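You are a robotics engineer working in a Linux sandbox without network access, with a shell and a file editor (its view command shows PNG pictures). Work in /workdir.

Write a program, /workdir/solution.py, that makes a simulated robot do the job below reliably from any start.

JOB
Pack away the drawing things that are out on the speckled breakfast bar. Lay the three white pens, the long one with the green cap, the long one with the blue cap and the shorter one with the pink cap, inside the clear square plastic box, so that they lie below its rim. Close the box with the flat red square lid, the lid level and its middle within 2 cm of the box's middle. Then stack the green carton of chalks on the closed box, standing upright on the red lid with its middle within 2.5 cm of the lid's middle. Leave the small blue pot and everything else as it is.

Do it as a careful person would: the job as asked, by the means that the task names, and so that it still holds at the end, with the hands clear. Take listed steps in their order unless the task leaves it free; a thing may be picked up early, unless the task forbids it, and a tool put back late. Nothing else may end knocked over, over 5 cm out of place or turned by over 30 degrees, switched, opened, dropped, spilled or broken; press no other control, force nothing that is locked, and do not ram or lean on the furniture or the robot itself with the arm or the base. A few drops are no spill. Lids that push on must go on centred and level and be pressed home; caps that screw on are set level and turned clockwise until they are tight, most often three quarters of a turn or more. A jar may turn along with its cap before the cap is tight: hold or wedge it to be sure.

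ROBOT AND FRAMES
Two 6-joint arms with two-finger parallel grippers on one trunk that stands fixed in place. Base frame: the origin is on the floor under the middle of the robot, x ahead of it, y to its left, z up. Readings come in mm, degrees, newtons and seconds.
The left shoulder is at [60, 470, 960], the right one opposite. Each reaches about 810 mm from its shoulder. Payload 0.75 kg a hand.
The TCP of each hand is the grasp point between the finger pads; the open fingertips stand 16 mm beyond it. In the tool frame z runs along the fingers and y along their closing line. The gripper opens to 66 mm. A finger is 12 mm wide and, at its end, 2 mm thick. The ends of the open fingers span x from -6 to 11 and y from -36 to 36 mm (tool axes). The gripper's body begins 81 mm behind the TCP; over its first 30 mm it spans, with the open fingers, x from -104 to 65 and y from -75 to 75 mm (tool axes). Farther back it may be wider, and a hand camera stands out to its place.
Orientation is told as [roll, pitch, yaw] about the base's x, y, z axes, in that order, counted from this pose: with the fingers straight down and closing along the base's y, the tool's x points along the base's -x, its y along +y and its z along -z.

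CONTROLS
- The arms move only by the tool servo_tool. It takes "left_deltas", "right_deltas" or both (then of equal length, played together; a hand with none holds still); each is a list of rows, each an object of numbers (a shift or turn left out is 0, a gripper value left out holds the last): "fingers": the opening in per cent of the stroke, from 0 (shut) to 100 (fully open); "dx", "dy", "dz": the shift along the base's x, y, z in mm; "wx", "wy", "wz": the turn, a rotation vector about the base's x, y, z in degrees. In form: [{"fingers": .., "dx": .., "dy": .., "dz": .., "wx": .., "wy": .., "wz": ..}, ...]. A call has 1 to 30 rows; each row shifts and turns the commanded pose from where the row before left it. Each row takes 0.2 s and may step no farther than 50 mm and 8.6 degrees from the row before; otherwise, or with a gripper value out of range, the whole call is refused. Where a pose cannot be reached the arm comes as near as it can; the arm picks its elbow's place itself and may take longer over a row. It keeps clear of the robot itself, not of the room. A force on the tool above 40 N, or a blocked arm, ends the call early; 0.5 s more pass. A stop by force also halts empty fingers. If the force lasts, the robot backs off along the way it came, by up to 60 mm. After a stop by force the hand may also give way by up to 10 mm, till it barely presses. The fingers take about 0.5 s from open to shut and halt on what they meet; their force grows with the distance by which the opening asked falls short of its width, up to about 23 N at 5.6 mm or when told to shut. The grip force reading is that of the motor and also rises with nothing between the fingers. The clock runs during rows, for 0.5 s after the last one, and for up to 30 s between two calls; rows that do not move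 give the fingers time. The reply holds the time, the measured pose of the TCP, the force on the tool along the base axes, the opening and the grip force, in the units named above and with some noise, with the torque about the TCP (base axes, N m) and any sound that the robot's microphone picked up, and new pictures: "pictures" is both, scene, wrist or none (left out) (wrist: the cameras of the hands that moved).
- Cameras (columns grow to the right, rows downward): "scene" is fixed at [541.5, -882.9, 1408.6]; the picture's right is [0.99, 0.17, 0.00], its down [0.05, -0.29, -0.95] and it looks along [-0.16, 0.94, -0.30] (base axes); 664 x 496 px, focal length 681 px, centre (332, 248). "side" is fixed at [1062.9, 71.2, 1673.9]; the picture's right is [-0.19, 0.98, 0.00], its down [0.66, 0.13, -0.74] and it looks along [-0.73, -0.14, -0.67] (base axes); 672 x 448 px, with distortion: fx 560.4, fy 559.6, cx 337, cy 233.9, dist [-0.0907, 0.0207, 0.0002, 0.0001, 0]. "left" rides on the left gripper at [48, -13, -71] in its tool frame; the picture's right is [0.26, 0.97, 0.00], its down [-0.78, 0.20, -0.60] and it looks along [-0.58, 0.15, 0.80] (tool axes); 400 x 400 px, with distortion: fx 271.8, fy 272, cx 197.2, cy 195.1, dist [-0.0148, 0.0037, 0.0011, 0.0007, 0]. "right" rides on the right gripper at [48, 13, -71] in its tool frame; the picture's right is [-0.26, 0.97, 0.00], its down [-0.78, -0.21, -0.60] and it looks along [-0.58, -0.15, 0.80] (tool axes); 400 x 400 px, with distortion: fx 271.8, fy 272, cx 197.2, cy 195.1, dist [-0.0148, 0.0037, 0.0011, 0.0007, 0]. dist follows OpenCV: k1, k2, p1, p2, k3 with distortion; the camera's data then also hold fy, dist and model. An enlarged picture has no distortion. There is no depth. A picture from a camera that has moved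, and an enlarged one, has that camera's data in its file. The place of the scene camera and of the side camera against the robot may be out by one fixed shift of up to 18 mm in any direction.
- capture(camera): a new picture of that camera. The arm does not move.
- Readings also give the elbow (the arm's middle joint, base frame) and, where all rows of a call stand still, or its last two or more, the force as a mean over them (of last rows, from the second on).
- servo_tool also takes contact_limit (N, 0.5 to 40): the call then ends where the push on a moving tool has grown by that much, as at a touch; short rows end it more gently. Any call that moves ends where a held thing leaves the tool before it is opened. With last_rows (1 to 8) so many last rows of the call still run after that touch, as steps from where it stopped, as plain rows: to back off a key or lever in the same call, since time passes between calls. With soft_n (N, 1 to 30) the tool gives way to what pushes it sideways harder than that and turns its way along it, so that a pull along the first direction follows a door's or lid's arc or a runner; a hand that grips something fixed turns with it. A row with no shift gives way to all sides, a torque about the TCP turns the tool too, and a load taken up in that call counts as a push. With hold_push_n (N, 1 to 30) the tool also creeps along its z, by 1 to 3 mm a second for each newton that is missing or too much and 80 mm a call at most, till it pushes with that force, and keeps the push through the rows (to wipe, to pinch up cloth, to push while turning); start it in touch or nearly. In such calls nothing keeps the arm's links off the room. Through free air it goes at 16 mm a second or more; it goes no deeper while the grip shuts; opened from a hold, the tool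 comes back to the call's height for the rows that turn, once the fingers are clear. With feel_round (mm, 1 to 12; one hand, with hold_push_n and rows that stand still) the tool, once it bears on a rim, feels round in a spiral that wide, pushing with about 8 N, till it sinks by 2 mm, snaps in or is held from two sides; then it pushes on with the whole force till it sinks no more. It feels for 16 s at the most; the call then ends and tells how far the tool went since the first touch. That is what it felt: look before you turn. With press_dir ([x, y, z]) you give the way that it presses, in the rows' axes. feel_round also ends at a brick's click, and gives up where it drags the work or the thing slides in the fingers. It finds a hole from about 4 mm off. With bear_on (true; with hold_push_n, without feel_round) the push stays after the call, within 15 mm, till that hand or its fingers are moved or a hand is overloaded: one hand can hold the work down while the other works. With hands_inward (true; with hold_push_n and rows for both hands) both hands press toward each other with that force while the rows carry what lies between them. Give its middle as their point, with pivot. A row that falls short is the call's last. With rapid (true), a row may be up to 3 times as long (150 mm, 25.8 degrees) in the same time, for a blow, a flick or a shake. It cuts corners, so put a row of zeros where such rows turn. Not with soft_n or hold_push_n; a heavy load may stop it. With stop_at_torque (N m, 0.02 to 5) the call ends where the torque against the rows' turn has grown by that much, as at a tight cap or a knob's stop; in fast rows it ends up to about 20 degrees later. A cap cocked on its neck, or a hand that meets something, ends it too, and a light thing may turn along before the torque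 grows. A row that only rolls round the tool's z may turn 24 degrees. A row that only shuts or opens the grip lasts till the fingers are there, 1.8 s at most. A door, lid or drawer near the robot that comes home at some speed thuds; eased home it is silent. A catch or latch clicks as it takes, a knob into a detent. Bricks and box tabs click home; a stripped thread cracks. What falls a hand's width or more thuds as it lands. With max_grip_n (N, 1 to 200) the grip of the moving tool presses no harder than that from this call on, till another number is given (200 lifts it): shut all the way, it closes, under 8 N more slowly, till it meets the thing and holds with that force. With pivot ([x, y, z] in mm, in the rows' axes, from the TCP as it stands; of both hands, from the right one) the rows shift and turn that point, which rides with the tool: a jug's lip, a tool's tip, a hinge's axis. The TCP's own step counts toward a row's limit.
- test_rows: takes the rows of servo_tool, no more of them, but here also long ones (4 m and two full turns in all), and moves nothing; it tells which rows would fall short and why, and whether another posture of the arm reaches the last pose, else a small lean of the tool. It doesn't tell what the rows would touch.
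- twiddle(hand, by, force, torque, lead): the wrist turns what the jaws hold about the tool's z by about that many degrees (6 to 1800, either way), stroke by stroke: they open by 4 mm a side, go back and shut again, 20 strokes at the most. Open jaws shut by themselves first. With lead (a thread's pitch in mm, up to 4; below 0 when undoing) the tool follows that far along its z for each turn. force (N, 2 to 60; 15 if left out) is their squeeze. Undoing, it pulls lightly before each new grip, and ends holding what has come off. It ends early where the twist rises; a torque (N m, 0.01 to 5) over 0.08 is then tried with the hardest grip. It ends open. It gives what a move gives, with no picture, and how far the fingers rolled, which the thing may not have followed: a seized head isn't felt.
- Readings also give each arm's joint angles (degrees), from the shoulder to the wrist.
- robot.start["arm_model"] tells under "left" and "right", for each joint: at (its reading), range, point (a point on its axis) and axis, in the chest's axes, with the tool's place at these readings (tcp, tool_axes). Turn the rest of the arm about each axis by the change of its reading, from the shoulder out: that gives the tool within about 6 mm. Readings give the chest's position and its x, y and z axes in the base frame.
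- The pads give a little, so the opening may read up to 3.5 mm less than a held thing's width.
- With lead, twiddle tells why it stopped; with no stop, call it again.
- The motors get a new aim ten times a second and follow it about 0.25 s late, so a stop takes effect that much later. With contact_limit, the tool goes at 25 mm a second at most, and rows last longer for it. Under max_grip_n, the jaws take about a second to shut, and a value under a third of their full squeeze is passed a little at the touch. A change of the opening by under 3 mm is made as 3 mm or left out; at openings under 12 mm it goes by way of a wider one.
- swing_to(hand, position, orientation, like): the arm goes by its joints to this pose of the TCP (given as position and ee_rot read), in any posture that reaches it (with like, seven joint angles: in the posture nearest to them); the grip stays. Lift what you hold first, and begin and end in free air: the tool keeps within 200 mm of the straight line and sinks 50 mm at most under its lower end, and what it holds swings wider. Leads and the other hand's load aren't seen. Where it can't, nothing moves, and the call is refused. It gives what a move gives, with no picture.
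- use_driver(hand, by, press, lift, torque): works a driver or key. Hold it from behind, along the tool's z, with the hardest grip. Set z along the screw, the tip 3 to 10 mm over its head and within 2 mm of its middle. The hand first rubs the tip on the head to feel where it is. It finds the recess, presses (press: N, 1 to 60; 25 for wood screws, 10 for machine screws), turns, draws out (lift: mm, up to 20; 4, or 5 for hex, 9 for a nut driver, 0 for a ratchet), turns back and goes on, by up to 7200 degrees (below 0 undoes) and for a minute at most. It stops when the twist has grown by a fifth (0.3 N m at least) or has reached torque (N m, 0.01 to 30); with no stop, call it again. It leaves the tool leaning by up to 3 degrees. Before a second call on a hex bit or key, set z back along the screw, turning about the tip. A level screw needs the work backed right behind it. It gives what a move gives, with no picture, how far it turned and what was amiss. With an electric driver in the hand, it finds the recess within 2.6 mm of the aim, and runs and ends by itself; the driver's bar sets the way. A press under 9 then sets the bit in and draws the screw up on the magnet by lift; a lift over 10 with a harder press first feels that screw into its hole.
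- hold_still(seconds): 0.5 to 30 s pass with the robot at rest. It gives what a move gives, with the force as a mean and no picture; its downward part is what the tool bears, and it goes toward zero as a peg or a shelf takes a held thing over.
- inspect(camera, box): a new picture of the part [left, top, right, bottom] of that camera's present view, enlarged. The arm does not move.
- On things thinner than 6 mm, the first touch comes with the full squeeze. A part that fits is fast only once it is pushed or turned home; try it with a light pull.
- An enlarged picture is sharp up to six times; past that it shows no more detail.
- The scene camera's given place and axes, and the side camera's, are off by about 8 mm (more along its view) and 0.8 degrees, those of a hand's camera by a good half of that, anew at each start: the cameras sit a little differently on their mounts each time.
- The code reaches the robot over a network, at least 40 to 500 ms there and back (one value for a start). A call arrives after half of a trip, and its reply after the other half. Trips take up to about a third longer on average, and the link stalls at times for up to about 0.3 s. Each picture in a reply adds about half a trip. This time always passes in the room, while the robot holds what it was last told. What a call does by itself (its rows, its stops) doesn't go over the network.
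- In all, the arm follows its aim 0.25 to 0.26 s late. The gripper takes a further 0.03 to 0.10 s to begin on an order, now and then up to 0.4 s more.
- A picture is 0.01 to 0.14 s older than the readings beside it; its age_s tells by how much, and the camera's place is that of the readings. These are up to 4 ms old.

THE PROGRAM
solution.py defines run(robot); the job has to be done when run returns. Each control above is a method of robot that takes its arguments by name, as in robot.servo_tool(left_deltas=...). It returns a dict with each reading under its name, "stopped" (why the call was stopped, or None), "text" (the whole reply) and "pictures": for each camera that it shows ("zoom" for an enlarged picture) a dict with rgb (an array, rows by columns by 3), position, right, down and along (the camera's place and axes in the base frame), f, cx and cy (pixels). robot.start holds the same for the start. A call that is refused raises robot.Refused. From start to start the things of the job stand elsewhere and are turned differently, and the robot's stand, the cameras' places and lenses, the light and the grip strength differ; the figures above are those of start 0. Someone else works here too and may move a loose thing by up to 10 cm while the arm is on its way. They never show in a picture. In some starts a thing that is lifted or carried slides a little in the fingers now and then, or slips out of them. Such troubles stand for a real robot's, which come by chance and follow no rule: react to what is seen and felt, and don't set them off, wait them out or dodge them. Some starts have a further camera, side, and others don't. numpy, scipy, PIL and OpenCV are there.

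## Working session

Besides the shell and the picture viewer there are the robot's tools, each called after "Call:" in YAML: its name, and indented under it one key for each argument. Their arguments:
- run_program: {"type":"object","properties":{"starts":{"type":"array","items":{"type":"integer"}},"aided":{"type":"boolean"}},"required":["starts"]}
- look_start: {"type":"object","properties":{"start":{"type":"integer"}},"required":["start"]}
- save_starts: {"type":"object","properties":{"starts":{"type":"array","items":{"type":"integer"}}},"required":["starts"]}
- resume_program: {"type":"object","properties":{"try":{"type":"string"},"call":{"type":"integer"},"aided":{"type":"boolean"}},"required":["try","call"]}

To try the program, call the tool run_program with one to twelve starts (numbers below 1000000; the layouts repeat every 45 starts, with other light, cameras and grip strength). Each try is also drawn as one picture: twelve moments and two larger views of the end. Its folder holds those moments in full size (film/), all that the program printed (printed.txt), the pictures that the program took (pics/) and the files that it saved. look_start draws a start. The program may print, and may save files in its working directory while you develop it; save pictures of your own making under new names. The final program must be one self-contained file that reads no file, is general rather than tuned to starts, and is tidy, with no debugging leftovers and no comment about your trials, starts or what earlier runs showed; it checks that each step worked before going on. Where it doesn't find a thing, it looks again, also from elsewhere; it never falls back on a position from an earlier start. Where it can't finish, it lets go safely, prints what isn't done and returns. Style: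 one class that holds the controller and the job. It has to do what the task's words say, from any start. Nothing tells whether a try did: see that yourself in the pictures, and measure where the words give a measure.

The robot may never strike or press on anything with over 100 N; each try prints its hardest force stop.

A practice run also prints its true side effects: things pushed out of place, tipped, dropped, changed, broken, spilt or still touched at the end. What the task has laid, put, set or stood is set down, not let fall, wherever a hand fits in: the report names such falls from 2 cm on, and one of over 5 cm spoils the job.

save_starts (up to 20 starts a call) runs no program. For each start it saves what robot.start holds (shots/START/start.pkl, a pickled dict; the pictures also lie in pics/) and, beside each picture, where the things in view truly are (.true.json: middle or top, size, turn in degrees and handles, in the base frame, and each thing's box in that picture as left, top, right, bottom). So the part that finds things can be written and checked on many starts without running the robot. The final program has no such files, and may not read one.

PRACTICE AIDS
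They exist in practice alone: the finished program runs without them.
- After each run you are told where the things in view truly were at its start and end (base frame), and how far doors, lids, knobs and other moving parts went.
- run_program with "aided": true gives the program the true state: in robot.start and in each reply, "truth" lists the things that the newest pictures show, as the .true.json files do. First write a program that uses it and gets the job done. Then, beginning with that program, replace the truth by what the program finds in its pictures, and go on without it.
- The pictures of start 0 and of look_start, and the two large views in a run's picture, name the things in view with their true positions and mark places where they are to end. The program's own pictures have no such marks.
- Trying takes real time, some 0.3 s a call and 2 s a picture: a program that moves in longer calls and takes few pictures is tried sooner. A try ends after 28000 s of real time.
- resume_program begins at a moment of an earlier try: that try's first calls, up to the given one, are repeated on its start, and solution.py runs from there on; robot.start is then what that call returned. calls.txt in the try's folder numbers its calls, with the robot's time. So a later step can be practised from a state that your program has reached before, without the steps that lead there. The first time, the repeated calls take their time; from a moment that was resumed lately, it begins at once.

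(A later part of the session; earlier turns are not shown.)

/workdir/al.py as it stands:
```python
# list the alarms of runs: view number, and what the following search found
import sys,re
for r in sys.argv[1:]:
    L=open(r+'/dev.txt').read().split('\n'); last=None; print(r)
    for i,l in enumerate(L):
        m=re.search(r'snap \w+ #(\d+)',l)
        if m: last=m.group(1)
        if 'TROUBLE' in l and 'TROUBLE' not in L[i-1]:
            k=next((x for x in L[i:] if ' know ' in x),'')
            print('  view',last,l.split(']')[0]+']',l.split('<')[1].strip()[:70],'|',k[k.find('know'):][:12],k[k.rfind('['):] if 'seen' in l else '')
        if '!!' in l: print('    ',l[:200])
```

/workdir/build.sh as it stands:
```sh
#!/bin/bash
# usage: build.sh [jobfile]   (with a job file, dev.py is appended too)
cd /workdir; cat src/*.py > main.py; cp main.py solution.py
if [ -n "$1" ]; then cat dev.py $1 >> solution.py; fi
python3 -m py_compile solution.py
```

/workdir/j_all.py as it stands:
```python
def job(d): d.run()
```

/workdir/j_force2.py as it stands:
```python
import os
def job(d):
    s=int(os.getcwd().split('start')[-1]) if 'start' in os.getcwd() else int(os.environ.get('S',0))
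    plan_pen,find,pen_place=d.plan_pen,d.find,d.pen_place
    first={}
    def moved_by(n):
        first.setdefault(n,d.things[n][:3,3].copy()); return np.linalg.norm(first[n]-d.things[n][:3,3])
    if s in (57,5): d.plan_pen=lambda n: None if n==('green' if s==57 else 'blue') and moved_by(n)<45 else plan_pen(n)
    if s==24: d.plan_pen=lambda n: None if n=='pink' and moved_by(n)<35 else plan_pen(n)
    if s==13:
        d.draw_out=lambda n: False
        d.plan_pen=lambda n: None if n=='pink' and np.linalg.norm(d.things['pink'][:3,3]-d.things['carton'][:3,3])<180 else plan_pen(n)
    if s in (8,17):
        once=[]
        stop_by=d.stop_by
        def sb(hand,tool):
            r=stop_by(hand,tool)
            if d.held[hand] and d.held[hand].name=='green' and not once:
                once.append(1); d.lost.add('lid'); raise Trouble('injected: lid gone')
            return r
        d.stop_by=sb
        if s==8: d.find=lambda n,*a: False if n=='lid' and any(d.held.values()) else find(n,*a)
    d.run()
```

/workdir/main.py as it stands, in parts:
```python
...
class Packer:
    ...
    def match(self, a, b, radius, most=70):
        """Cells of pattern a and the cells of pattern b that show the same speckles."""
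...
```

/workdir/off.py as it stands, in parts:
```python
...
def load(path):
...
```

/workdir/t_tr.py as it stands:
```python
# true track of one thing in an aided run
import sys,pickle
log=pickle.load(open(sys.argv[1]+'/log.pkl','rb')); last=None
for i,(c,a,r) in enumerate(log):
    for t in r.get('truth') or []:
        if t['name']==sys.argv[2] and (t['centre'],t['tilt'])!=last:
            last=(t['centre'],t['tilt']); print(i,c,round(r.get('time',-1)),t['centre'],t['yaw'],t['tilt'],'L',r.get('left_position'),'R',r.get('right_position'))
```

```bash
cd /workdir && python3 slip.py runs/022_start{5,24,13,8,17}; python3 al.py runs/022_start{5,24,13,8,17}; sed -n 305,375p runs/022_start5/dev.txt | cut -c1-190
```

```text
022_start5 green 2/0 2/1; blue 2/0 1/0; pink 2/0 2/0 1/1 51/17; lid 4/1 2/1 1/1 1/1; carton 12/0 1/1 1/2 JUMPS []
022_start24 green 2/0 1/0; blue 0/0 1/0 1/0 1/0; pink 3/0 3/0 2/0 2/0 55/18; lid 3/1 5/1 4/1 4/0; carton 5/1 3/1 JUMPS []
022_start13 green 2/4 2/0; blue 1/0 1/1; carton 5/1 6/0 1/2; pink 1/0 2/1 8/14; lid 2/2 1/0 1/0 2/0 JUMPS []
022_start8 green 3/0 3/0 3/0 2/0 2/2; blue 1/0 2/1; pink 1/0 1/1 6/17; lid 3/1 2/0 1/0 0/0; carton 1/0 1/1 JUMPS [(123, 'pink marker pen', [0.0, -27.0]), (124, 'pink marker pen', [0.0, -39.0])]
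022_start17 green 2/1 2/1 2/0 2/2 21/11; blue 1/0 6/7 6/7 6/7 7/7; pink 3/0 2/0 0/1; lid 4/1 3/0 2/0 2/0; carton 1/0 2/1 JUMPS []
runs/022_start5
  view 66 [220 t528 w1438] watch TROUBLE the carton has slid in the fingers | know box [41 
runs/022_start24
runs/022_start13
runs/022_start8
  view 18 [50 t124 w301] pack_pen TROUBLE injected: lid gone | know lid [ 4 
  view 21 [60 t148 w366] search TROUBLE the lid was not found | know lid [ 4 
  view 40 [125 t292 w780] review TROUBLE not seen where expected: the pink pen | know pink [  [ -0.5 -65.9  -0.   -0.   -0.   -0.1]
runs/022_start17
  view 18 [49 t127 w309] pack_pen TROUBLE injected: lid gone | know lid [44 
  view 27 [82 t206 w527] watch TROUBLE the blue pen has slid in the fingers | know blue [3 
[200 t483 w1308]     > verify carton right
[201 t483 w1310]      snap right #61 False  q [ 45  29  68 -76  44  82]
[201 t483 w1310]      > review carton
[201 t483 w1310]      < review False
[204 t492 w1333]      snap left #62 True [ 0.7 -0.   1.8 -0.1  0.2 -0.1] q [ 29  45  44  77  33 113]
[204 t492 w1333]      > review carton
[204 t492 w1333]      < review True
[205 t493 w1336]     gap right 62.0 -> 61.8 0.0
[206 t496 w1344]     settle right [-0.8 -1.   2.   0.2  0.  -0. ] -> [-0.8 -1.   2.   0.2  0.  -0. ] 0
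[207 t496 w1345]     snap left #63 True [ 0.5 -0.1  1.6 -0.1  0.2 -0.1] q [ 29  45  44  76  34 113]
[207 t496 w1345]     > review carton
[207 t496 w1345]     < review True
[208 t499 w1352]     settle right [-0.1  0.5 -0.  -0.1 -0.1  0.2] -> [-0.1  0.5 -0.  -0.1 -0.1  0.2] 0
[209 t499 w1353]     snap left #64 True [ 0.5 -0.2  1.8 -0.1  0.2 -0.2] q [ 29  45  44  77  33 113]
[209 t499 w1353]     > review carton
[209 t499 w1353]     < review True
[212 t504 w1363]     settle right [ 0.  -1.3 -1.   0.  -0.2 -0.4] -> [-0.2  0.1  1.2  0.1 -0.3 -0.1] 2
[213 t504 w1365]     snap left #65 True [ 0.5 -0.1  2.  -0.1  0.2 -0.2] q [ 29  45  44  77  33 113]
[213 t504 w1365]     > review carton
[213 t504 w1365]     < review True
[214 t507 w1373]     gap right 0 -> 39.2 9.9
[215 t509 w1377]   > lower right lid
[218 t522 w1415]    > oversee right lid 4
[220 t528 w1437]     snap left #66 True [ 1.  -0.3  0.7 -0.1  0.1 -0.3] q [  42    7   70    9   61 -120]
[220 t528 w1437]     > watch right 2.5
[220 t528 w1438]      in hand carton [11.7  1.3  3.9  0.4 -1.8 -1. ]
[220 t528 w1438]     < watch TROUBLE the carton has slid in the fingers
[220 t528 w1438]    < oversee TROUBLE the carton has slid in the fingers
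[220 t528 w1438]   < lower TROUBLE the carton has slid in the fingers
[220 t528 w1438]  < stack_carton TROUBLE the carton has slid in the fingers
[221 t531 w1446]  > stack_carton
[221 t531 w1446]   > lower right lid
[223 t539 w1464]    > oversee right lid 4
[225 t543 w1477]     snap left #67 True [ 0.3 -0.4  0.   0.   0.1 -0. ] q [24 -7 80 56 86 37]
[225 t543 w1477]     > watch right 2.5
[225 t543 w1477]      in hand carton [-0.6 -0.2 -0.2 -0.1 -0.8 -0.6]
[225 t543 w1477]     < watch True
[225 t543 w1477]     > review lid
[225 t543 w1477]      know box [415.2 -39.4 945. ] yaw 5.3 tilt 0.0 [ 0.1  0.4  0.   0.  -0.   0.3]
[225 t543 w1477]      know lid [415.3 -40.3 981.7] yaw 5.3 tilt 0.4 [ 0.1  0.4 -0.  -0.   0.   0.3]
[225 t543 w1477]     < review True
[225 t543 w1477]    < oversee True
[226 t545 w1484]    settle right [ 0.  -0.   1.1  0.2 -0.1  0.1] -> [ 0.  -0.   1.1  0.2 -0.1  0.1] 0
[227 t545 w1485]    snap left #68 True [ 0.3 -0.6  0.1  0.   0.1  0. ] q [24 -7 80 56 86 37]
[227 t545 w1485]    > watch right 5.0
[227 t545 w1486]     in hand carton [0.6 0.  0.1 0.3 0.1 0.5]
[227 t545 w1486]    < watch True
[227 t545 w1486]    > review
[227 t545 w1486]    < review False
[229 t549 w1500]   gap right 66.0 -> 66.0 0.0
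[231 t552 w1510]   snap left #69 True [ 0.4 -0.5 -0.1  0.   0.1 -0. ] q [25 -7 80 56 86 37]
[231 t552 w1510]   > search carton
[231 t552 w1510]    know carton [ 414.2  -37.5 1077.5] yaw 170.8 tilt 0.0 [-1.1  2.8 -0.7 -0.   0.   0.8]
[234 t562 w1530]    snap right #70 True [-0.4 -0.4  0.  -0.1 -0.   0. ] q [ 78  20  32 -35  90 148]
[234 t562 w1530]    know carton [ 414.3  -37.3 1077.5] yaw 170.1 tilt 0.0 [ 0.1  0.2  0.   0.  -0.  -0.7]
[234 t562 w1530]  > finish
```

```bash
cd /workdir && sed -n 66,104p runs/022_start5/dev.txt | cut -c1-190; python3 t_tr.py runs/022_start5 'blue felt pen' | head -30; python3 t_tr.py runs/022_start24 'pink marker pen' | head -30
```

```text
[60 t160 w387]   > make_room blue -inf
[60 t160 w387]    know box [437.4 -37.1 945. ] yaw 5.4 tilt 0.0 [21.9  2.1  0.   0.   0.   0. ]
[60 t160 w387]    know box [417.6 -61.1 945. ] yaw 5.4 tilt 0.0 [  2.1 -21.9   0.    0.    0.    0. ]
[60 t160 w387]    know box [419.3 -79.  945. ] yaw 5.4 tilt 0.0 [  3.8 -39.8   0.    0.    0.    0. ]
[60 t160 w387]    > draw_out blue
[60 t160 w388]     know blue [380.8  71.1 916.5] yaw 0.2 tilt 0.0 [20.  0.  0.  0.  0.  0.]
[60 t160 w388]     know blue [380.8  91.1 916.5] yaw 0.2 tilt 0.0 [20. 20.  0.  0.  0.  0.]
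[60 t160 w388]     know blue [400.8  71.1 916.5] yaw 0.2 tilt 0.0 [40.  0.  0.  0.  0.  0.]
[60 t160 w388]     know blue [380.8 111.1 916.5] yaw 0.2 tilt 0.0 [20. 40.  0.  0.  0.  0.]
[60 t160 w388]     know blue [400.8  91.1 916.5] yaw 0.2 tilt 0.0 [40. 20.  0.  0.  0.  0.]
[60 t160 w388]     know blue [400.8 111.1 916.5] yaw 0.2 tilt 0.0 [40. 40.  0.  0.  0.  0.]
[60 t160 w388]     > plan_pen blue
[60 t160 w390]     < plan_pen merit 4.4 left
[60 t160 w390]     know blue [420.8  71.1 916.5] yaw 0.2 tilt 0.0 [60.  0.  0.  0.  0.  0.]
[60 t160 w390]     > plan_pen blue
[60 t160 w391]     < plan_pen merit 7.1 left
[60 t160 w391]     > take
[63 t178 w427]      > verify blue left
[64 t178 w429]       snap left #22 True [ 0.8  0.6 -0.3  0.1 -0.1  0.2] q [56 12 90 -7 58 63]
[64 t178 w429]       > review blue
[64 t178 w429]        know blue [360.1  71.  916.5] yaw -0.0 tilt 0.0 [-0.7 -0.  -0.  -0.   0.  -0.2]
[64 t178 w429]       < review True
[65 t180 w433]      gap left 21.0 -> 21.3 0.0
[66 t182 w437]      settle left [ 1.2 -0.  -1.7 -0.  -0.1 -0. ] -> [ 1.2 -0.  -1.7 -0.  -0.1 -0. ] 0
[67 t182 w439]      snap left #23 True [ 0.7  0.6 -0.3  0.  -0.2  0.2] q [56 14 90 -6 56 63]
[67 t182 w439]      > review blue
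[67 t182 w439]       know blue [360.2  71.1 916.5] yaw -0.1 tilt 0.0 [ 0.1  0.1  0.  -0.   0.  -0.1]
[67 t182 w439]      < review True
[69 t185 w446]      settle left [-1.2  0.8 -1.5  0.2  0.1  0. ] -> [-0.4 -0.8  0.5 -0.   0.  -0. ] 1
[70 t185 w447]      snap left #24 True [ 0.9  0.5 -0.3  0.  -0.1  0.2] q [55 17 92 -7 53 63]
[70 t185 w447]      > review blue
[70 t185 w447]       know blue [360.1  71.1 916.5] yaw -0.2 tilt 0.0 [-0.1  0.   0.  -0.   0.  -0.1]
[70 t185 w447]      < review True
[71 t188 w452]      settle left [ 0.6  0.7 -0.3  0.2 -0.   0. ] -> [ 0.6  0.7 -0.3  0.2 -0.   0. ] 0
[72 t189 w456]      gap left 0 -> 11.4 33.0
[74 t194 w473]     gap left 21.0 -> 21.6 0.1
[74 t194 w473]    < draw_out True
[74 t194 w473]   < make_room True
[75 t196 w478]  > search blue
0 start 0 [362.0, 70.0, 916.0] 90.0 90 L [300.7, 470.1, 1169.8] R [280.9, -215.4, 1173.8]
72 servo_tool 189 [363.0, 70.0, 918.0] 90.0 90 L [358.9, 70.3, 933.0] R [213.1, -398.6, 1166.6]
73 servo_tool 192 [422.0, 70.0, 921.0] 90.0 90 L [419.1, 70.4, 936.6] R [212.9, -398.7, 1166.6]
74 servo_tool 194 [422.0, 68.0, 916.0] 88.0 90 L [420.0, 69.6, 937.0] R [212.9, -398.8, 1166.6]
96 servo_tool 252 [422.0, 68.0, 918.0] 88.0 90 L [409.7, 70.4, 930.9] R [212.6, -399.8, 1167.6]
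97 servo_tool 254 [425.0, 82.0, 978.0] 88.0 90 L [413.5, 84.7, 991.3] R [212.5, -399.8, 1167.6]
98 servo_tool 257 [425.0, 82.0, 1043.0] 88.0 90 L [413.1, 84.3, 1056.0] R [212.7, -399.8, 1167.8]
99 servo_tool 260 [417.0, -38.0, 1056.0] 147.0 77 L [406.3, -43.1, 1071.3] R [212.6, -399.9, 1167.8]
100 servo_tool 264 [417.0, -39.0, 1055.0] 147.0 77 L [405.8, -44.1, 1071.4] R [410.3, -144.6, 1152.7]
102 servo_tool 268 [416.0, -39.0, 1011.0] 147.0 77 L [405.4, -44.3, 1026.4] R [410.3, -144.3, 1152.9]
104 servo_tool 271 [419.0, -38.0, 959.0] 148.0 77 L [407.6, -43.1, 975.0] R [410.3, -144.2, 1152.8]
105 servo_tool 273 [419.0, -37.0, 941.0] 148.0 77 L [407.7, -42.3, 956.7] R [410.3, -144.1, 1152.7]
106 servo_tool 274 [424.0, -43.0, 932.0] 138.0 80 L [407.4, -42.5, 954.9] R [410.3, -144.2, 1152.8]
130 servo_tool 328 [425.0, -41.0, 932.0] 139.0 80 L [560.2, 188.4, 1191.6] R [441.3, -32.0, 961.9]
131 servo_tool 330 [424.0, -43.0, 932.0] 138.0 80 L [560.3, 188.5, 1191.4] R [440.8, -34.2, 956.8]
0 start 0 [500.0, 102.0, 917.0] 0.0 90 L [305.4, 180.3, 1173.2] R [300.1, -469.9, 1158.5]
105 servo_tool 229 [501.0, 101.0, 920.0] 0.0 91 L [505.4, 125.0, 926.8] R [213.8, -396.4, 1161.9]
106 servo_tool 232 [521.0, 162.0, 922.0] 0.0 90 L [525.3, 186.4, 929.5] R [213.7, -396.6, 1162.1]
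107 servo_tool 233 [517.0, 161.0, 917.0] -6.0 90 L [525.7, 186.8, 929.8] R [213.7, -396.6, 1162.2]
127 servo_tool 269 [524.0, 184.0, 972.0] -6.0 90 L [526.3, 186.2, 981.7] R [212.9, -397.5, 1163.0]
128 servo_tool 272 [523.0, 186.0, 1038.0] -6.0 91 L [525.7, 187.1, 1048.4] R [212.9, -397.6, 1163.0]
129 servo_tool 275 [384.0, 187.0, 1053.0] -46.0 108 L [385.3, 182.2, 1062.8] R [212.9, -397.6, 1163.0]
130 servo_tool 279 [383.0, 187.0, 1054.0] -46.0 108 L [384.8, 182.6, 1063.5] R [350.8, 41.7, 1112.7]
132 servo_tool 284 [382.0, 187.0, 1055.0] -46.0 108 L [384.2, 182.5, 1064.0] R [350.7, 61.3, 1125.4]
135 servo_tool 287 [384.0, 185.0, 1011.0] -46.0 108 L [386.2, 181.3, 1020.1] R [350.3, 61.0, 1125.7]
137 servo_tool 290 [383.0, 188.0, 961.0] -46.0 108 L [384.9, 184.6, 969.9] R [350.2, 60.7, 1126.0]
138 servo_tool 291 [383.0, 184.0, 947.0] -47.0 107 L [385.1, 181.4, 955.8] R [350.0, 60.6, 1126.3]
139 servo_tool 293 [391.0, 199.0, 938.0] -35.0 70 L [384.9, 181.0, 956.5] R [349.7, 60.4, 1126.6]
140 servo_tool 296 [391.0, 223.0, 929.0] -78.0 82 L [384.2, 183.8, 1056.5] R [349.6, 60.3, 1127.3]
141 servo_tool 298 [389.0, 233.0, 921.0] -91.0 90 L [384.2, 183.3, 1056.6] R [349.5, 60.2, 1127.5]
```

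```bash
cd /workdir && cp -r src v/src_022 && ./build.sh j_all.py && python3 - <<'E'
import os,re,collections
c=collections.defaultdict(list)
for r in sorted(os.listdir('runs')):
    m=re.match(r'(\d+)_start(\d+)',r)
    if m and int(m.group(1))>=8: c[int(m.group(2))%45].append(m.group(1)+':'+m.group(2))
for k in range(30): print(k,c[k])
E
```

```text
0 ['008:0', '009:0', '010:0', '016:45']
1 ['011:1', '012:1', '013:1', '017:91']
2 ['010:2', '017:92', '019:2']
3 ['012:3', '017:93']
4 ['012:4', '013:4', '015:49']
5 ['012:5', '013:5', '016:50', '018:5', '022:5']
6 ['012:6', '013:6', '016:51', '018:6', '019:6']
7 ['012:7', '017:97', '019:7']
8 ['012:8', '017:98', '022:8']
9 ['011:9', '017:99', '018:9', '019:9']
10 ['012:10', '019:10']
11 ['012:11', '013:11', '016:56']
12 ['010:12', '011:12', '016:57', '019:12', '020:12', '020:57', '021:57', '022:57']
13 ['012:13', '020:13', '021:13', '022:13']
14 ['012:14', '021:104']
15 ['012:15', '013:15', '016:60', '018:15']
16 ['014:16']
17 ['014:17', '018:17', '022:17']
18 ['014:18']
19 ['014:19']
20 ['011:20', '020:20']
21 ['014:21']
22 ['014:22', '018:22']
23 ['010:23', '011:23', '021:113']
24 ['015:24', '020:24', '021:24', '022:24']
25 ['015:25', '020:25']
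26 ['015:26', '021:116']
27 ['015:27']
28 ['015:28']
29 ['011:29']
```

Call:
run_program:
  starts: [151,153,154,156,162,164]
  aided: true

```text
start 151: the program ran to its end; ended at 532 s after 253 calls; force stops 0; side effects: none; picture: runs/023_start151/film.png
truly, at the start (base frame, mm): green felt pen middle [312.0, 120.0, 916.0], turned 90.0 degrees; food box middle [394.0, 257.0, 945.0], turned -81.0 degrees; blue felt pen middle [312.0, 370.0, 916.0], turned 90.0 degrees; pink marker pen middle [500.0, 202.0, 917.0], turned 0.0 degrees; food box lid middle [400.0, 0.0, 966.0], turned 0.0 degrees; chalks box middle [667.0, 242.0, 1000.0], turned 0.0 degrees; dumpling press lever middle [380.0, -489.0, 1023.0], turned to 105.0 degrees (shut 0.0, open 105.0); dumpling press middle [380.0, -592.0, 935.0], turned 0.0 degrees; lettuce heart middle [514.0, -424.0, 942.0], turned 0.0 degrees; lettuce heart middle [521.0, -366.0, 940.0], turned 3.0 degrees; salad board middle [515.0, -390.0, 915.0], turned 0.0 degrees; filled dumpling wrapper middle [550.0, -555.0, 931.0], turned 0.0 degrees; blue-sprig dumpling plate middle [550.0, -590.0, 919.0], turned 86.0 degrees; filled dumpling wrapper middle [550.0, -625.0, 931.0], turned 0.0 degrees; snack pot middle [400.0, 0.0, 935.0], turned 0.0 degrees
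truly, at the end (base frame, mm): green felt pen middle [374.0, 279.0, 920.0], turned 139.0 degrees; food box middle [394.0, 257.0, 945.0], turned -81.0 degrees; blue felt pen middle [393.0, 266.0, 930.0], turned 54.0 degrees; pink marker pen middle [416.0, 243.0, 939.0], turned -38.0 degrees; food box lid middle [396.0, 259.0, 981.0], turned 9.0 degrees; chalks box middle [396.0, 255.0, 1078.0], turned 39.0 degrees; dumpling press lever middle [380.0, -489.0, 1023.0], turned to 105.0 degrees (shut 0.0, open 105.0); dumpling press middle [380.0, -592.0, 935.0], turned 0.0 degrees; lettuce heart middle [514.0, -424.0, 942.0], turned 0.0 degrees; lettuce heart middle [521.0, -366.0, 940.0], turned 3.0 degrees; salad board middle [515.0, -390.0, 915.0], turned 0.0 degrees; filled dumpling wrapper middle [550.0, -555.0, 931.0], turned 0.0 degrees
truly, parts that move: dumpling press lever turns from 0 (shut) to 105 (open) degrees: 105 at the start, 105 to 105 on the way, 105 at the end; near bar stool seat turns from -180 (shut) to 180 (open) degrees: -0 at the start, -0 to -0 on the way, -0 at the end
Trouble: not seen where expected: the pink pen.
The pens are in the box, the lid is on and the carton stands on it.

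start 153: the program ran to its end; ended at 419 s after 204 calls; force stops 0; side effects: none; picture: runs/023_start153/film.png
truly, at the start (base frame, mm): green felt pen middle [312.0, -180.0, 916.0], turned 90.0 degrees; food box middle [357.0, -71.0, 945.0], turned 175.0 degrees; blue felt pen middle [312.0, 70.0, 916.0], turned 90.0 degrees; pink marker pen middle [500.0, -98.0, 917.0], turned 0.0 degrees; food box lid middle [400.0, -300.0, 966.0], turned 0.0 degrees; chalks box middle [570.0, -21.0, 1000.0], turned 0.0 degrees; snack pot middle [400.0, -300.0, 935.0], turned 0.0 degrees; bunch of chrysanthemums middle [690.0, -431.0, 1142.0], turned 0.0 degrees; tall glass vase middle [700.0, -440.0, 1027.0], turned 0.0 degrees
truly, at the end (base frame, mm): green felt pen middle [355.0, -68.0, 920.0], turned 38.0 degrees; food box middle [357.0, -71.0, 945.0], turned 175.0 degrees; blue felt pen middle [367.0, -65.0, 932.0], turned 134.0 degrees; pink marker pen middle [293.0, -84.0, 921.0], turned -4.0 degrees; food box lid middle [355.0, -70.0, 981.0], turned -5.0 degrees; chalks box middle [354.0, -68.0, 1078.0], turned -20.0 degrees; snack pot middle [400.0, -300.0, 935.0], turned 0.0 degrees; dumpling press lever middle [380.0, -789.0, 1023.0], turned to 105.0 degrees (shut 0.0, open 105.0)
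truly, parts that move: dumpling press lever turns from 0 (shut) to 105 (open) degrees: 105 at the start, 105 to 105 on the way, 105 at the end; near bar stool seat turns from -180 (shut) to 180 (open) degrees: -0 at the start, -0 to -0 on the way, -0 at the end
The pens are in the box, the lid is on and the carton stands on it.

start 154: the program ran to its end; ended at 520 s after 211 calls; force stops 0; side effects: none; picture: runs/023_start154/film.png
truly, at the start (base frame, mm): green felt pen middle [362.0, 70.0, 916.0], turned 90.0 degrees; food box middle [434.0, 197.0, 945.0], turned 110.0 degrees; blue felt pen middle [362.0, 320.0, 916.0], turned 90.0 degrees; pink marker pen middle [550.0, 152.0, 917.0], turned 0.0 degrees; food box lid middle [450.0, -50.0, 966.0], turned 0.0 degrees; chalks box middle [678.0, 93.0, 1000.0], turned 0.0 degrees; dumpling press lever middle [430.0, -539.0, 1023.0], turned to 105.0 degrees (shut 0.0, open 105.0); dumpling press middle [430.0, -642.0, 935.0], turned 0.0 degrees; lettuce heart middle [564.0, -474.0, 942.0], turned 0.0 degrees; lettuce heart middle [571.0, -416.0, 940.0], turned 3.0 degrees; salad board middle [565.0, -440.0, 915.0], turned 0.0 degrees; snack pot middle [450.0, -50.0, 935.0], turned 0.0 degrees; filled dumpling wrapper middle [600.0, -605.0, 931.0], turned 0.0 degrees; blue-sprig dumpling plate middle [600.0, -640.0, 919.0], turned 86.0 degrees; filled dumpling wrapper middle [600.0, -675.0, 931.0], turned 0.0 degrees
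truly, at the end (base frame, mm): green felt pen middle [435.0, 196.0, 920.0], turned 156.0 degrees; food box middle [434.0, 197.0, 945.0], turned 110.0 degrees; blue felt pen middle [434.0, 194.0, 934.0], turned 65.0 degrees; pink marker pen middle [406.0, 205.0, 941.0], turned -29.0 degrees; food box lid middle [435.0, 194.0, 981.0], turned 20.0 degrees; chalks box middle [435.0, 189.0, 1078.0], turned 30.0 degrees; dumpling press lever middle [430.0, -539.0, 1023.0], turned to 105.0 degrees (shut 0.0, open 105.0); dumpling press middle [430.0, -642.0, 935.0], turned 0.0 degrees; lettuce heart middle [564.0, -474.0, 942.0], turned 0.0 degrees; lettuce heart middle [571.0, -416.0, 940.0], turned 3.0 degrees; salad board middle [565.0, -440.0, 915.0], turned 0.0 degrees
truly, parts that move: dumpling press lever turns from 0 (shut) to 105 (open) degrees: 105 at the start, 105 to 105 on the way, 105 at the end; near bar stool seat turns from -180 (shut) to 180 (open) degrees: -0 at the start, -0 to -0 on the way, -0 at the end
The pens are in the box, the lid is on and the carton stands on it.

start 156: the program ran to its end; ended at 426 s after 200 calls; force stops 0; side effects: none; picture: runs/023_start156/film.png
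truly, at the start (base frame, mm): green felt pen middle [312.0, -180.0, 916.0], turned 90.0 degrees; food box middle [373.0, -53.0, 945.0], turned 24.0 degrees; blue felt pen middle [312.0, 70.0, 916.0], turned 90.0 degrees; pink marker pen middle [500.0, -98.0, 917.0], turned 0.0 degrees; food box lid middle [400.0, -300.0, 966.0], turned 0.0 degrees; chalks box middle [692.0, -111.0, 1000.0], turned 0.0 degrees; snack pot middle [400.0, -300.0, 935.0], turned 0.0 degrees
truly, at the end (base frame, mm): green felt pen middle [373.0, -60.0, 920.0], turned 70.0 degrees; food box middle [374.0, -53.0, 945.0], turned 24.0 degrees; blue felt pen middle [377.0, -58.0, 934.0], turned 154.0 degrees; pink marker pen middle [391.0, -11.0, 937.0], turned 67.0 degrees; food box lid middle [374.0, -55.0, 981.0], turned 24.0 degrees; chalks box middle [373.0, -52.0, 1078.0], turned -20.0 degrees; snack pot middle [400.0, -300.0, 935.0], turned 0.0 degrees; dumpling press lever middle [380.0, -789.0, 1023.0], turned to 105.0 degrees (shut 0.0, open 105.0)
truly, parts that move: dumpling press lever turns from 0 (shut) to 105 (open) degrees: 105 at the start, 105 to 105 on the way, 105 at the end; near bar stool seat turns from -180 (shut) to 180 (open) degrees: -0 at the start, -0 to -0 on the way, -0 at the end
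The pens are in the box, the lid is on and the carton stands on it.

start 162: the program ran to its end; ended at 421 s after 196 calls; force stops 0; side effects: none; picture: runs/023_start162/film.png
truly, at the start (base frame, mm): green felt pen middle [312.0, -230.0, 916.0], turned 90.0 degrees; food box middle [335.0, -96.0, 945.0], turned -2.0 degrees; blue felt pen middle [312.0, 20.0, 916.0], turned 90.0 degrees; pink marker pen middle [500.0, -148.0, 917.0], turned 0.0 degrees; food box lid middle [400.0, -350.0, 966.0], turned 0.0 degrees; chalks box middle [559.0, -248.0, 1000.0], turned 0.0 degrees; snack pot middle [400.0, -350.0, 935.0], turned 0.0 degrees
truly, at the end (base frame, mm): green felt pen middle [337.0, -92.0, 920.0], turned 42.0 degrees; food box middle [335.0, -96.0, 945.0], turned -2.0 degrees; blue felt pen middle [332.0, -79.0, 933.0], turned 136.0 degrees; pink marker pen middle [311.0, -150.0, 921.0], turned -97.0 degrees; food box lid middle [335.0, -97.0, 981.0], turned -2.0 degrees; chalks box middle [332.0, -92.0, 1078.0], turned 61.0 degrees; snack pot middle [400.0, -350.0, 935.0], turned 0.0 degrees
truly, parts that move: near bar stool seat turns from -180 (shut) to 180 (open) degrees: -0 at the start, -0 to -0 on the way, -0 at the end
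The pens are in the box, the lid is on and the carton stands on it.

start 164: the program ran to its end; ended at 418 s after 197 calls; force stops 0; side effects: none; picture: runs/023_start164/film.png
truly, at the start (base frame, mm): green felt pen middle [312.0, -180.0, 916.0], turned 90.0 degrees; food box middle [350.0, -62.0, 945.0], turned 157.0 degrees; blue felt pen middle [312.0, 70.0, 916.0], turned 90.0 degrees; pink marker pen middle [500.0, -98.0, 917.0], turned 0.0 degrees; food box lid middle [400.0, -300.0, 966.0], turned 0.0 degrees; chalks box middle [639.0, -77.0, 1000.0], turned 0.0 degrees; snack pot middle [400.0, -300.0, 935.0], turned 0.0 degrees; bunch of chrysanthemums middle [690.0, -431.0, 1142.0], turned 0.0 degrees
truly, at the end (base frame, mm): green felt pen middle [345.0, -48.0, 920.0], turned 111.0 degrees; food box middle [350.0, -62.0, 945.0], turned 157.0 degrees; blue felt pen middle [349.0, -63.0, 920.0], turned 112.0 degrees; pink marker pen middle [369.0, -7.0, 929.0], turned 64.0 degrees; food box lid middle [350.0, -63.0, 981.0], turned -23.0 degrees; chalks box middle [349.0, -61.0, 1078.0], turned -20.0 degrees; snack pot middle [400.0, -300.0, 935.0], turned 0.0 degrees
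truly, parts that move: near bar stool seat turns from -180 (shut) to 180 (open) degrees: -0 at the start, -0 to -0 on the way, -0 at the end
The pens are in the box, the lid is on and the carton stands on it.
```

```bash
cd /workdir && python3 al.py runs/023_* && python3 slip.py runs/023_* && cat > t_end.py <<'E'
import sys,pickle,numpy as np
for run in sys.argv[1:]:
    log=pickle.load(open(run+'/log.pkl','rb')); cur={}
    for c,a,r in log:
        for t in r.get('truth') or []: cur[t['name']]=t
    out=[]
    for n,L,r in (('green felt pen',135,6.5),('blue felt pen',135,6.5),('pink marker pen',96,7)):
        t=cur[n]; a=abs(t['tilt']-90); out.append('%2.0f deg top %3.0f'%(a,t['centre'][2]+L/2*np.sin(np.radians(a))+r))
    print(run[5:].ljust(14),' | '.join(out),'| lid tilt',cur['food box lid']['tilt'],'carton tilt',cur['chalks box']['tilt'])
E
python3 t_end.py runs/02[0-3]_* runs/01[6-9]_* 2>&1
```

```text
runs/023_start151
  view 33 [100 t228 w715] review TROUBLE not seen where expected: the pink pen | know pink [5 [ 11.  -79.6  -0.    0.   -0.    0.5]
runs/023_start153
runs/023_start154
runs/023_start156
runs/023_start162
runs/023_start164
023_start151 green 3/0 1/0; blue 1/0 1/0; pink 1/0 0/0 0/0 0/0 5/18 5/18 5/18; lid 3/2 2/1 1/1 1/1; carton 3/1 3/1 3/1 3/1 1/2 JUMPS [(99, 'pink marker pen', [10.0, -84.0])]
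023_start153 green 3/0 1/0; blue 1/0 2/0; pink 1/0 2/2 49/16; lid 6/1 4/0 1/0 1/0; carton 2/1 2/2 JUMPS []
023_start154 green 2/0 5/5; blue 1/0 1/0; pink 3/0 2/0 2/0 2/0 3/0 4/16; lid 4/1 0/0 2/0 2/1; carton 1/1 3/1 JUMPS []
023_start156 green 5/5 5/5 2/0; blue 2/0 2/0; pink 2/2 1/1 21/16; lid 4/1 2/0 1/0 1/0; carton 3/0 2/0 JUMPS []
023_start162 green 3/0 1/1; blue 1/0 4/0; pink 2/0 1/1 44/19; lid 3/2 2/0 2/1 4/0; carton 3/0 1/3 JUMPS []
023_start164 green 2/0 1/0; blue 1/0 2/1; pink 1/0 1/0; lid 3/1 3/1 1/0 2/1 3/1; carton 3/1 0/2 JUMPS []
020_start12     0 deg top 926 | 10 deg top 950 |  6 deg top 940 | lid tilt 0 carton tilt 0
020_start13     0 deg top 926 |  0 deg top 940 |  0 deg top 924 | lid tilt 0 carton tilt 0
020_start20     0 deg top 926 |  0 deg top 926 |  9 deg top 944 | lid tilt 0 carton tilt 0
020_start24     0 deg top 926 |  0 deg top 940 |  0 deg top 924 | lid tilt 0 carton tilt 0
020_start25     0 deg top 926 |  0 deg top 926 |  9 deg top 944 | lid tilt 0 carton tilt 0
020_start57     0 deg top 926 |  0 deg top 940 |  0 deg top 924 | lid tilt 0 carton tilt 0
021_start104    0 deg top 926 |  0 deg top 940 |  8 deg top 942 | lid tilt 0 carton tilt 0
021_start113    0 deg top 926 | 11 deg top 952 |  0 deg top 928 | lid tilt 0 carton tilt 0
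021_start116    0 deg top 926 | 11 deg top 952 | 10 deg top 944 | lid tilt 0 carton tilt 0
021_start13     0 deg top 926 | 11 deg top 952 |  1 deg top 950 | lid tilt 0 carton tilt 0
021_start24     0 deg top 926 |  0 deg top 940 |  0 deg top 924 | lid tilt 0 carton tilt 0
021_start57     0 deg top 926 |  9 deg top 948 |  0 deg top 924 | lid tilt 0 carton tilt 0
022_start13     0 deg top 926 | 12 deg top 955 |  2 deg top 950 | lid tilt 0 carton tilt 0
022_start17     0 deg top 926 | 10 deg top 950 |  0 deg top 928 | lid tilt 0 carton tilt 0
022_start24     0 deg top 926 | 11 deg top 952 |  0 deg top 928 | lid tilt 0 carton tilt 0
022_start5      0 deg top 926 | 10 deg top 950 |  0 deg top 928 | lid tilt 0 carton tilt 0
022_start57     0 deg top 922 |  0 deg top 922 |  0 deg top 924 | lid tilt 0 carton tilt 0
022_start8      0 deg top 926 | 11 deg top 953 |  0 deg top 949 | lid tilt 0 carton tilt 0
023_start151    0 deg top 926 |  9 deg top 947 |  0 deg top 946 | lid tilt 0 carton tilt 0
023_start153    0 deg top 926 | 10 deg top 950 |  0 deg top 928 | lid tilt 0 carton tilt 0
023_start154    0 deg top 926 | 12 deg top 955 |  1 deg top 949 | lid tilt 0 carton tilt 0
023_start156    0 deg top 926 | 11 deg top 953 |  4 deg top 947 | lid tilt 0 carton tilt 0
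023_start162    0 deg top 926 |  0 deg top 940 |  0 deg top 928 | lid tilt 0 carton tilt 0
023_start164    0 deg top 926 |  0 deg top 926 |  8 deg top 943 | lid tilt 0 carton tilt 0
Traceback (most recent call last):
  File "/workdir/t_end.py", line 8, in <module>
    t=cur[n]; a=abs(t['tilt']-90); out.append('%2.0f deg top %3.0f'%(a,t['centre'][2]+L/2*np.sin(np.radians(a))+r))
      ~~~^^^
KeyError: 'green felt pen'
```

Call:
run_program:
  starts: [138,145,146,157,163,180]
  aided: true

```text
start 138: the program ran to its end; ended at 455 s after 198 calls; force stops 0; side effects: none; picture: runs/024_start138/film.png
truly, at the start (base frame, mm): green felt pen middle [312.0, -230.0, 916.0], turned 90.0 degrees; food box middle [336.0, -118.0, 945.0], turned 167.0 degrees; blue felt pen middle [312.0, 20.0, 916.0], turned 90.0 degrees; pink marker pen middle [500.0, -148.0, 917.0], turned 0.0 degrees; food box lid middle [400.0, -350.0, 966.0], turned 0.0 degrees; chalks box middle [570.0, -238.0, 1000.0], turned 0.0 degrees; snack pot middle [400.0, -350.0, 935.0], turned 0.0 degrees
truly, at the end (base frame, mm): green felt pen middle [337.0, -123.0, 920.0], turned 122.0 degrees; food box middle [336.0, -118.0, 945.0], turned 167.0 degrees; blue felt pen middle [338.0, -120.0, 933.0], turned 34.0 degrees; pink marker pen middle [335.0, -86.0, 929.0], turned 32.0 degrees; food box lid middle [334.0, -121.0, 981.0], turned -14.0 degrees; chalks box middle [332.0, -119.0, 1078.0], turned 30.0 degrees; snack pot middle [400.0, -350.0, 935.0], turned 0.0 degrees
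truly, parts that move: near bar stool seat turns from -180 (shut) to 180 (open) degrees: -0 at the start, -0 to -0 on the way, -0 at the end
The pens are in the box, the lid is on and the carton stands on it.

start 145: the program ran to its end; ended at 533 s after 230 calls; force stops 0; side effects: none; picture: runs/024_start145/film.png
truly, at the start (base frame, mm): green felt pen middle [312.0, -180.0, 916.0], turned 90.0 degrees; food box middle [343.0, -53.0, 945.0], turned 122.0 degrees; blue felt pen middle [312.0, 70.0, 916.0], turned 90.0 degrees; pink marker pen middle [500.0, -98.0, 917.0], turned 0.0 degrees; food box lid middle [400.0, -300.0, 966.0], turned 0.0 degrees; chalks box middle [583.0, -58.0, 1000.0], turned 0.0 degrees; snack pot middle [400.0, -300.0, 935.0], turned 0.0 degrees
truly, at the end (base frame, mm): green felt pen middle [343.0, -55.0, 920.0], turned 77.0 degrees; food box middle [343.0, -53.0, 945.0], turned 122.0 degrees; blue felt pen middle [348.0, -42.0, 933.0], turned 171.0 degrees; pink marker pen middle [340.0, -75.0, 946.0], turned 76.0 degrees; food box lid middle [345.0, -52.0, 981.0], turned 32.0 degrees; chalks box middle [343.0, -48.0, 1078.0], turned -10.0 degrees; snack pot middle [400.0, -300.0, 935.0], turned 0.0 degrees
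truly, parts that move: near bar stool seat turns from -180 (shut) to 180 (open) degrees: -0 at the start, -0 to -0 on the way, -0 at the end
Trouble: not seen where expected: the carton.
Trouble: not seen where expected: the carton.
The pens are in the box, the lid is on and the carton stands on it.

start 146: the program ran to its end; ended at 490 s after 236 calls; force stops 0; side effects: none; picture: runs/024_start146/film.png
truly, at the start (base frame, mm): green felt pen middle [362.0, 70.0, 916.0], turned 90.0 degrees; food box middle [436.0, 178.0, 945.0], turned 172.0 degrees; blue felt pen middle [362.0, 320.0, 916.0], turned 90.0 degrees; pink marker pen middle [550.0, 152.0, 917.0], turned 0.0 degrees; food box lid middle [450.0, -50.0, 966.0], turned 0.0 degrees; chalks box middle [726.0, 160.0, 1000.0], turned 0.0 degrees; dumpling press lever middle [430.0, -539.0, 1023.0], turned to 105.0 degrees (shut 0.0, open 105.0); dumpling press middle [430.0, -642.0, 935.0], turned 0.0 degrees; lettuce heart middle [564.0, -474.0, 942.0], turned 0.0 degrees; lettuce heart middle [571.0, -416.0, 940.0], turned 3.0 degrees; salad board middle [565.0, -440.0, 915.0], turned 0.0 degrees; snack pot middle [450.0, -50.0, 935.0], turned 0.0 degrees; filled dumpling wrapper middle [600.0, -605.0, 931.0], turned 0.0 degrees; blue-sprig dumpling plate middle [600.0, -640.0, 919.0], turned 86.0 degrees; filled dumpling wrapper middle [600.0, -675.0, 931.0], turned 0.0 degrees
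truly, at the end (base frame, mm): green felt pen middle [399.0, 186.0, 920.0], turned 128.0 degrees; food box middle [397.0, 185.0, 945.0], turned 172.0 degrees; blue felt pen middle [398.0, 182.0, 933.0], turned 37.0 degrees; pink marker pen middle [413.0, 204.0, 933.0], turned 37.0 degrees; food box lid middle [398.0, 186.0, 981.0], turned -8.0 degrees; chalks box middle [398.0, 181.0, 1078.0], turned 29.0 degrees; dumpling press lever middle [430.0, -539.0, 1023.0], turned to 105.0 degrees (shut 0.0, open 105.0); dumpling press middle [430.0, -642.0, 935.0], turned 0.0 degrees; lettuce heart middle [564.0, -474.0, 942.0], turned 0.0 degrees; lettuce heart middle [571.0, -416.0, 940.0], turned 3.0 degrees; salad board middle [565.0, -440.0, 915.0], turned 0.0 degrees
truly, parts that move: dumpling press lever turns from 0 (shut) to 105 (open) degrees: 105 at the start, 105 to 105 on the way, 105 at the end; near bar stool seat turns from -180 (shut) to 180 (open) degrees: -0 at the start, -0 to -0 on the way, -0 at the end
The pens are in the box, the lid is on and the carton stands on it.

start 157: the program ran to its end; ended at 505 s after 211 calls; force stops 0; side effects: none; picture: runs/024_start157/film.png
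truly, at the start (base frame, mm): green felt pen middle [362.0, -30.0, 916.0], turned 90.0 degrees; food box middle [399.0, 85.0, 945.0], turned 14.0 degrees; blue felt pen middle [362.0, 220.0, 916.0], turned 90.0 degrees; pink marker pen middle [550.0, 52.0, 917.0], turned 0.0 degrees; food box lid middle [450.0, -150.0, 966.0], turned 0.0 degrees; chalks box middle [694.0, 100.0, 1000.0], turned 0.0 degrees; dumpling press lever middle [430.0, -639.0, 1023.0], turned to 105.0 degrees (shut 0.0, open 105.0); lettuce heart middle [571.0, -516.0, 940.0], turned 3.0 degrees; lettuce heart middle [564.0, -574.0, 942.0], turned 0.0 degrees; salad board middle [565.0, -540.0, 915.0], turned 0.0 degrees; dumpling press middle [430.0, -742.0, 935.0], turned 0.0 degrees; snack pot middle [450.0, -150.0, 935.0], turned 0.0 degrees; filled dumpling wrapper middle [600.0, -705.0, 931.0], turned 0.0 degrees
truly, at the end (base frame, mm): green felt pen middle [397.0, 81.0, 920.0], turned 67.0 degrees; food box middle [399.0, 85.0, 945.0], turned 14.0 degrees; blue felt pen middle [395.0, 95.0, 932.0], turned 157.0 degrees; pink marker pen middle [416.0, 110.0, 929.0], turned -23.0 degrees; food box lid middle [396.0, 84.0, 981.0], turned 14.0 degrees; chalks box middle [396.0, 80.0, 1078.0], turned 30.0 degrees; dumpling press lever middle [430.0, -639.0, 1023.0], turned to 105.0 degrees (shut 0.0, open 105.0); snack pot middle [450.0, -150.0, 935.0], turned 0.0 degrees; lettuce heart middle [571.0, -516.0, 940.0], turned 3.0 degrees
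truly, parts that move: dumpling press lever turns from 0 (shut) to 105 (open) degrees: 105 at the start, 105 to 105 on the way, 105 at the end; near bar stool seat turns from -180 (shut) to 180 (open) degrees: -0 at the start, -0 to -0 on the way, -0 at the end
The pens are in the box, the lid is on and the carton stands on it.

start 163: the program ran to its end; ended at 498 s after 237 calls; force stops 0; side effects: none; picture: runs/024_start163/film.png
truly, at the start (base frame, mm): green felt pen middle [312.0, 20.0, 916.0], turned 90.0 degrees; food box middle [358.0, 163.0, 945.0], turned 83.0 degrees; blue felt pen middle [312.0, 270.0, 916.0], turned 90.0 degrees; pink marker pen middle [500.0, 102.0, 917.0], turned 0.0 degrees; food box lid middle [400.0, -100.0, 966.0], turned 0.0 degrees; chalks box middle [621.0, 37.0, 1000.0], turned 0.0 degrees; dumpling press lever middle [380.0, -589.0, 1023.0], turned to 105.0 degrees (shut 0.0, open 105.0); lettuce heart middle [514.0, -524.0, 942.0], turned 0.0 degrees; lettuce heart middle [521.0, -466.0, 940.0], turned 3.0 degrees; salad board middle [515.0, -490.0, 915.0], turned 0.0 degrees; dumpling press middle [380.0, -692.0, 935.0], turned 0.0 degrees; snack pot middle [400.0, -100.0, 935.0], turned 0.0 degrees; filled dumpling wrapper middle [550.0, -655.0, 931.0], turned 0.0 degrees; blue-sprig dumpling plate middle [550.0, -690.0, 919.0], turned 86.0 degrees; filled dumpling wrapper middle [550.0, -725.0, 931.0], turned 0.0 degrees
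truly, at the end (base frame, mm): green felt pen middle [366.0, 151.0, 920.0], turned 124.0 degrees; food box middle [358.0, 163.0, 945.0], turned 83.0 degrees; blue felt pen middle [353.0, 163.0, 931.0], turned 47.0 degrees; pink marker pen middle [296.0, 161.0, 929.0], turned -12.0 degrees; food box lid middle [357.0, 161.0, 981.0], turned -7.0 degrees; chalks box middle [354.0, 156.0, 1078.0], turned 19.0 degrees; dumpling press lever middle [380.0, -589.0, 1023.0], turned to 105.0 degrees (shut 0.0, open 105.0); lettuce heart middle [521.0, -466.0, 940.0], turned 3.0 degrees; lettuce heart middle [514.0, -524.0, 942.0], turned 0.0 degrees; salad board middle [515.0, -490.0, 915.0], turned 0.0 degrees; dumpling press middle [380.0, -692.0, 935.0], turned 0.0 degrees; snack pot middle [400.0, -100.0, 935.0], turned 0.0 degrees
truly, parts that move: dumpling press lever turns from 0 (shut) to 105 (open) degrees: 105 at the start, 105 to 105 on the way, 105 at the end; near bar stool seat turns from -180 (shut) to 180 (open) degrees: -0 at the start, -0 to -0 on the way, -0 at the end
Trouble: not seen where expected: the green pen.
The pens are in the box, the lid is on and the carton stands on it.

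start 180: the program ran to its end; ended at 530 s after 216 calls; force stops 0; side effects: none; picture: runs/024_start180/film.png
truly, at the start (base frame, mm): green felt pen middle [362.0, 70.0, 916.0], turned 90.0 degrees; food box middle [398.0, 181.0, 945.0], turned 98.0 degrees; blue felt pen middle [362.0, 320.0, 916.0], turned 90.0 degrees; pink marker pen middle [550.0, 152.0, 917.0], turned 0.0 degrees; food box lid middle [450.0, -50.0, 966.0], turned 0.0 degrees; chalks box middle [655.0, 96.0, 1000.0], turned 0.0 degrees; dumpling press lever middle [430.0, -539.0, 1023.0], turned to 105.0 degrees (shut 0.0, open 105.0); dumpling press middle [430.0, -642.0, 935.0], turned 0.0 degrees; lettuce heart middle [564.0, -474.0, 942.0], turned 0.0 degrees; lettuce heart middle [571.0, -416.0, 940.0], turned 3.0 degrees; salad board middle [565.0, -440.0, 915.0], turned 0.0 degrees; filled dumpling wrapper middle [600.0, -605.0, 931.0], turned 0.0 degrees; blue-sprig dumpling plate middle [600.0, -640.0, 919.0], turned 86.0 degrees; filled dumpling wrapper middle [600.0, -675.0, 931.0], turned 0.0 degrees; snack pot middle [450.0, -50.0, 935.0], turned 0.0 degrees
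truly, at the end (base frame, mm): green felt pen middle [398.0, 179.0, 920.0], turned 149.0 degrees; food box middle [398.0, 181.0, 945.0], turned 98.0 degrees; blue felt pen middle [401.0, 177.0, 933.0], turned 58.0 degrees; pink marker pen middle [447.0, 200.0, 929.0], turned 26.0 degrees; food box lid middle [395.0, 178.0, 981.0], turned 9.0 degrees; chalks box middle [396.0, 175.0, 1078.0], turned 30.0 degrees; dumpling press lever middle [430.0, -539.0, 1023.0], turned to 105.0 degrees (shut 0.0, open 105.0); dumpling press middle [430.0, -642.0, 935.0], turned 0.0 degrees; lettuce heart middle [564.0, -474.0, 942.0], turned 0.0 degrees; lettuce heart middle [571.0, -416.0, 940.0], turned 3.0 degrees; salad board middle [565.0, -440.0, 915.0], turned 0.0 degrees
truly, parts that move: dumpling press lever turns from 0 (shut) to 105 (open) degrees: 105 at the start, 105 to 105 on the way, 105 at the end; near bar stool seat turns from -180 (shut) to 180 (open) degrees: -0 at the start, -0 to -0 on the way, -0 at the end
The pens are in the box, the lid is on and the carton stands on it.
```

```bash
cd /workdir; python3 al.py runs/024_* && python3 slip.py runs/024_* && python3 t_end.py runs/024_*
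```

```text
runs/024_start138
runs/024_start145
  view 31 [99 t245 w650] review TROUBLE not seen where expected: the carton | know carton  [-0.8 -0.6  0.   0.  -0.  -0.2]
  view 35 [112 t284 w733] review TROUBLE not seen where expected: the carton | know carton  [-0.5 -0.9  0.   0.   0.   0.3]
runs/024_start146
runs/024_start157
runs/024_start163
  view 17 [42 t110 w286] review TROUBLE not seen where expected: the green pen | know green [ [ 44.2 -50.7  -0.   -0.    0.    0.7]
runs/024_start180
024_start138 green 2/1 1/0; blue 2/0 3/0 1/0; pink 2/0 1/0; lid 6/1 5/1 2/0 3/0; carton 1/0 3/2 JUMPS []
024_start145 green 1/1 1/0; blue 3/1 2/1; pink 2/0 1/0 2/18; lid 3/1 5/0 1/0 0/0; carton 2/0 2/2 JUMPS []
024_start146 green 2/0 2/0 2/2; blue 1/0 1/1 1/1 1/0; pink 1/0 1/0 1/0 1/0; lid 4/2 1/0 2/0 2/0; carton 1/1 2/1 JUMPS []
024_start157 green 1/0 1/0 1/0 2/0; blue 2/0 1/0 1/1; pink 2/0 1/1; lid 3/2 4/1 3/0 1/1; carton 3/1 2/1 6/0 JUMPS []
024_start163 green 1/0 1/0 2/1 2/1 21/13; blue 1/1 1/0 1/0 1/1; pink 1/0 1/1 33/5; lid 5/1 3/0 4/0; carton 1/1 2/2 JUMPS [(41, 'green felt pen', [40.0, -45.0]), (62, 'green felt pen', [-20.0, 20.0])]
024_start180 green 2/0 1/0 22/13 22/13 22/13; blue 1/1 1/2 10/15 10/15 10/15; pink 3/0 3/0 1/1; lid 4/2 2/0 2/0 2/0; carton 1/0 1/0 2/2 JUMPS []
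024_start138    0 deg top 926 |  0 deg top 940 | 10 deg top 944 | lid tilt 0 carton tilt 0
024_start145    0 deg top 926 |  0 deg top 940 |  0 deg top 953 | lid tilt 0 carton tilt 0
024_start146    0 deg top 926 |  0 deg top 940 |  0 deg top 940 | lid tilt 0 carton tilt 0
024_start157    0 deg top 926 | 10 deg top 950 | 10 deg top 944 | lid tilt 0 carton tilt 0
024_start163    0 deg top 926 |  9 deg top 948 |  8 deg top 943 | lid tilt 0 carton tilt 0
024_start180    0 deg top 926 |  0 deg top 940 |  9 deg top 944 | lid tilt 0 carton tilt 0
```

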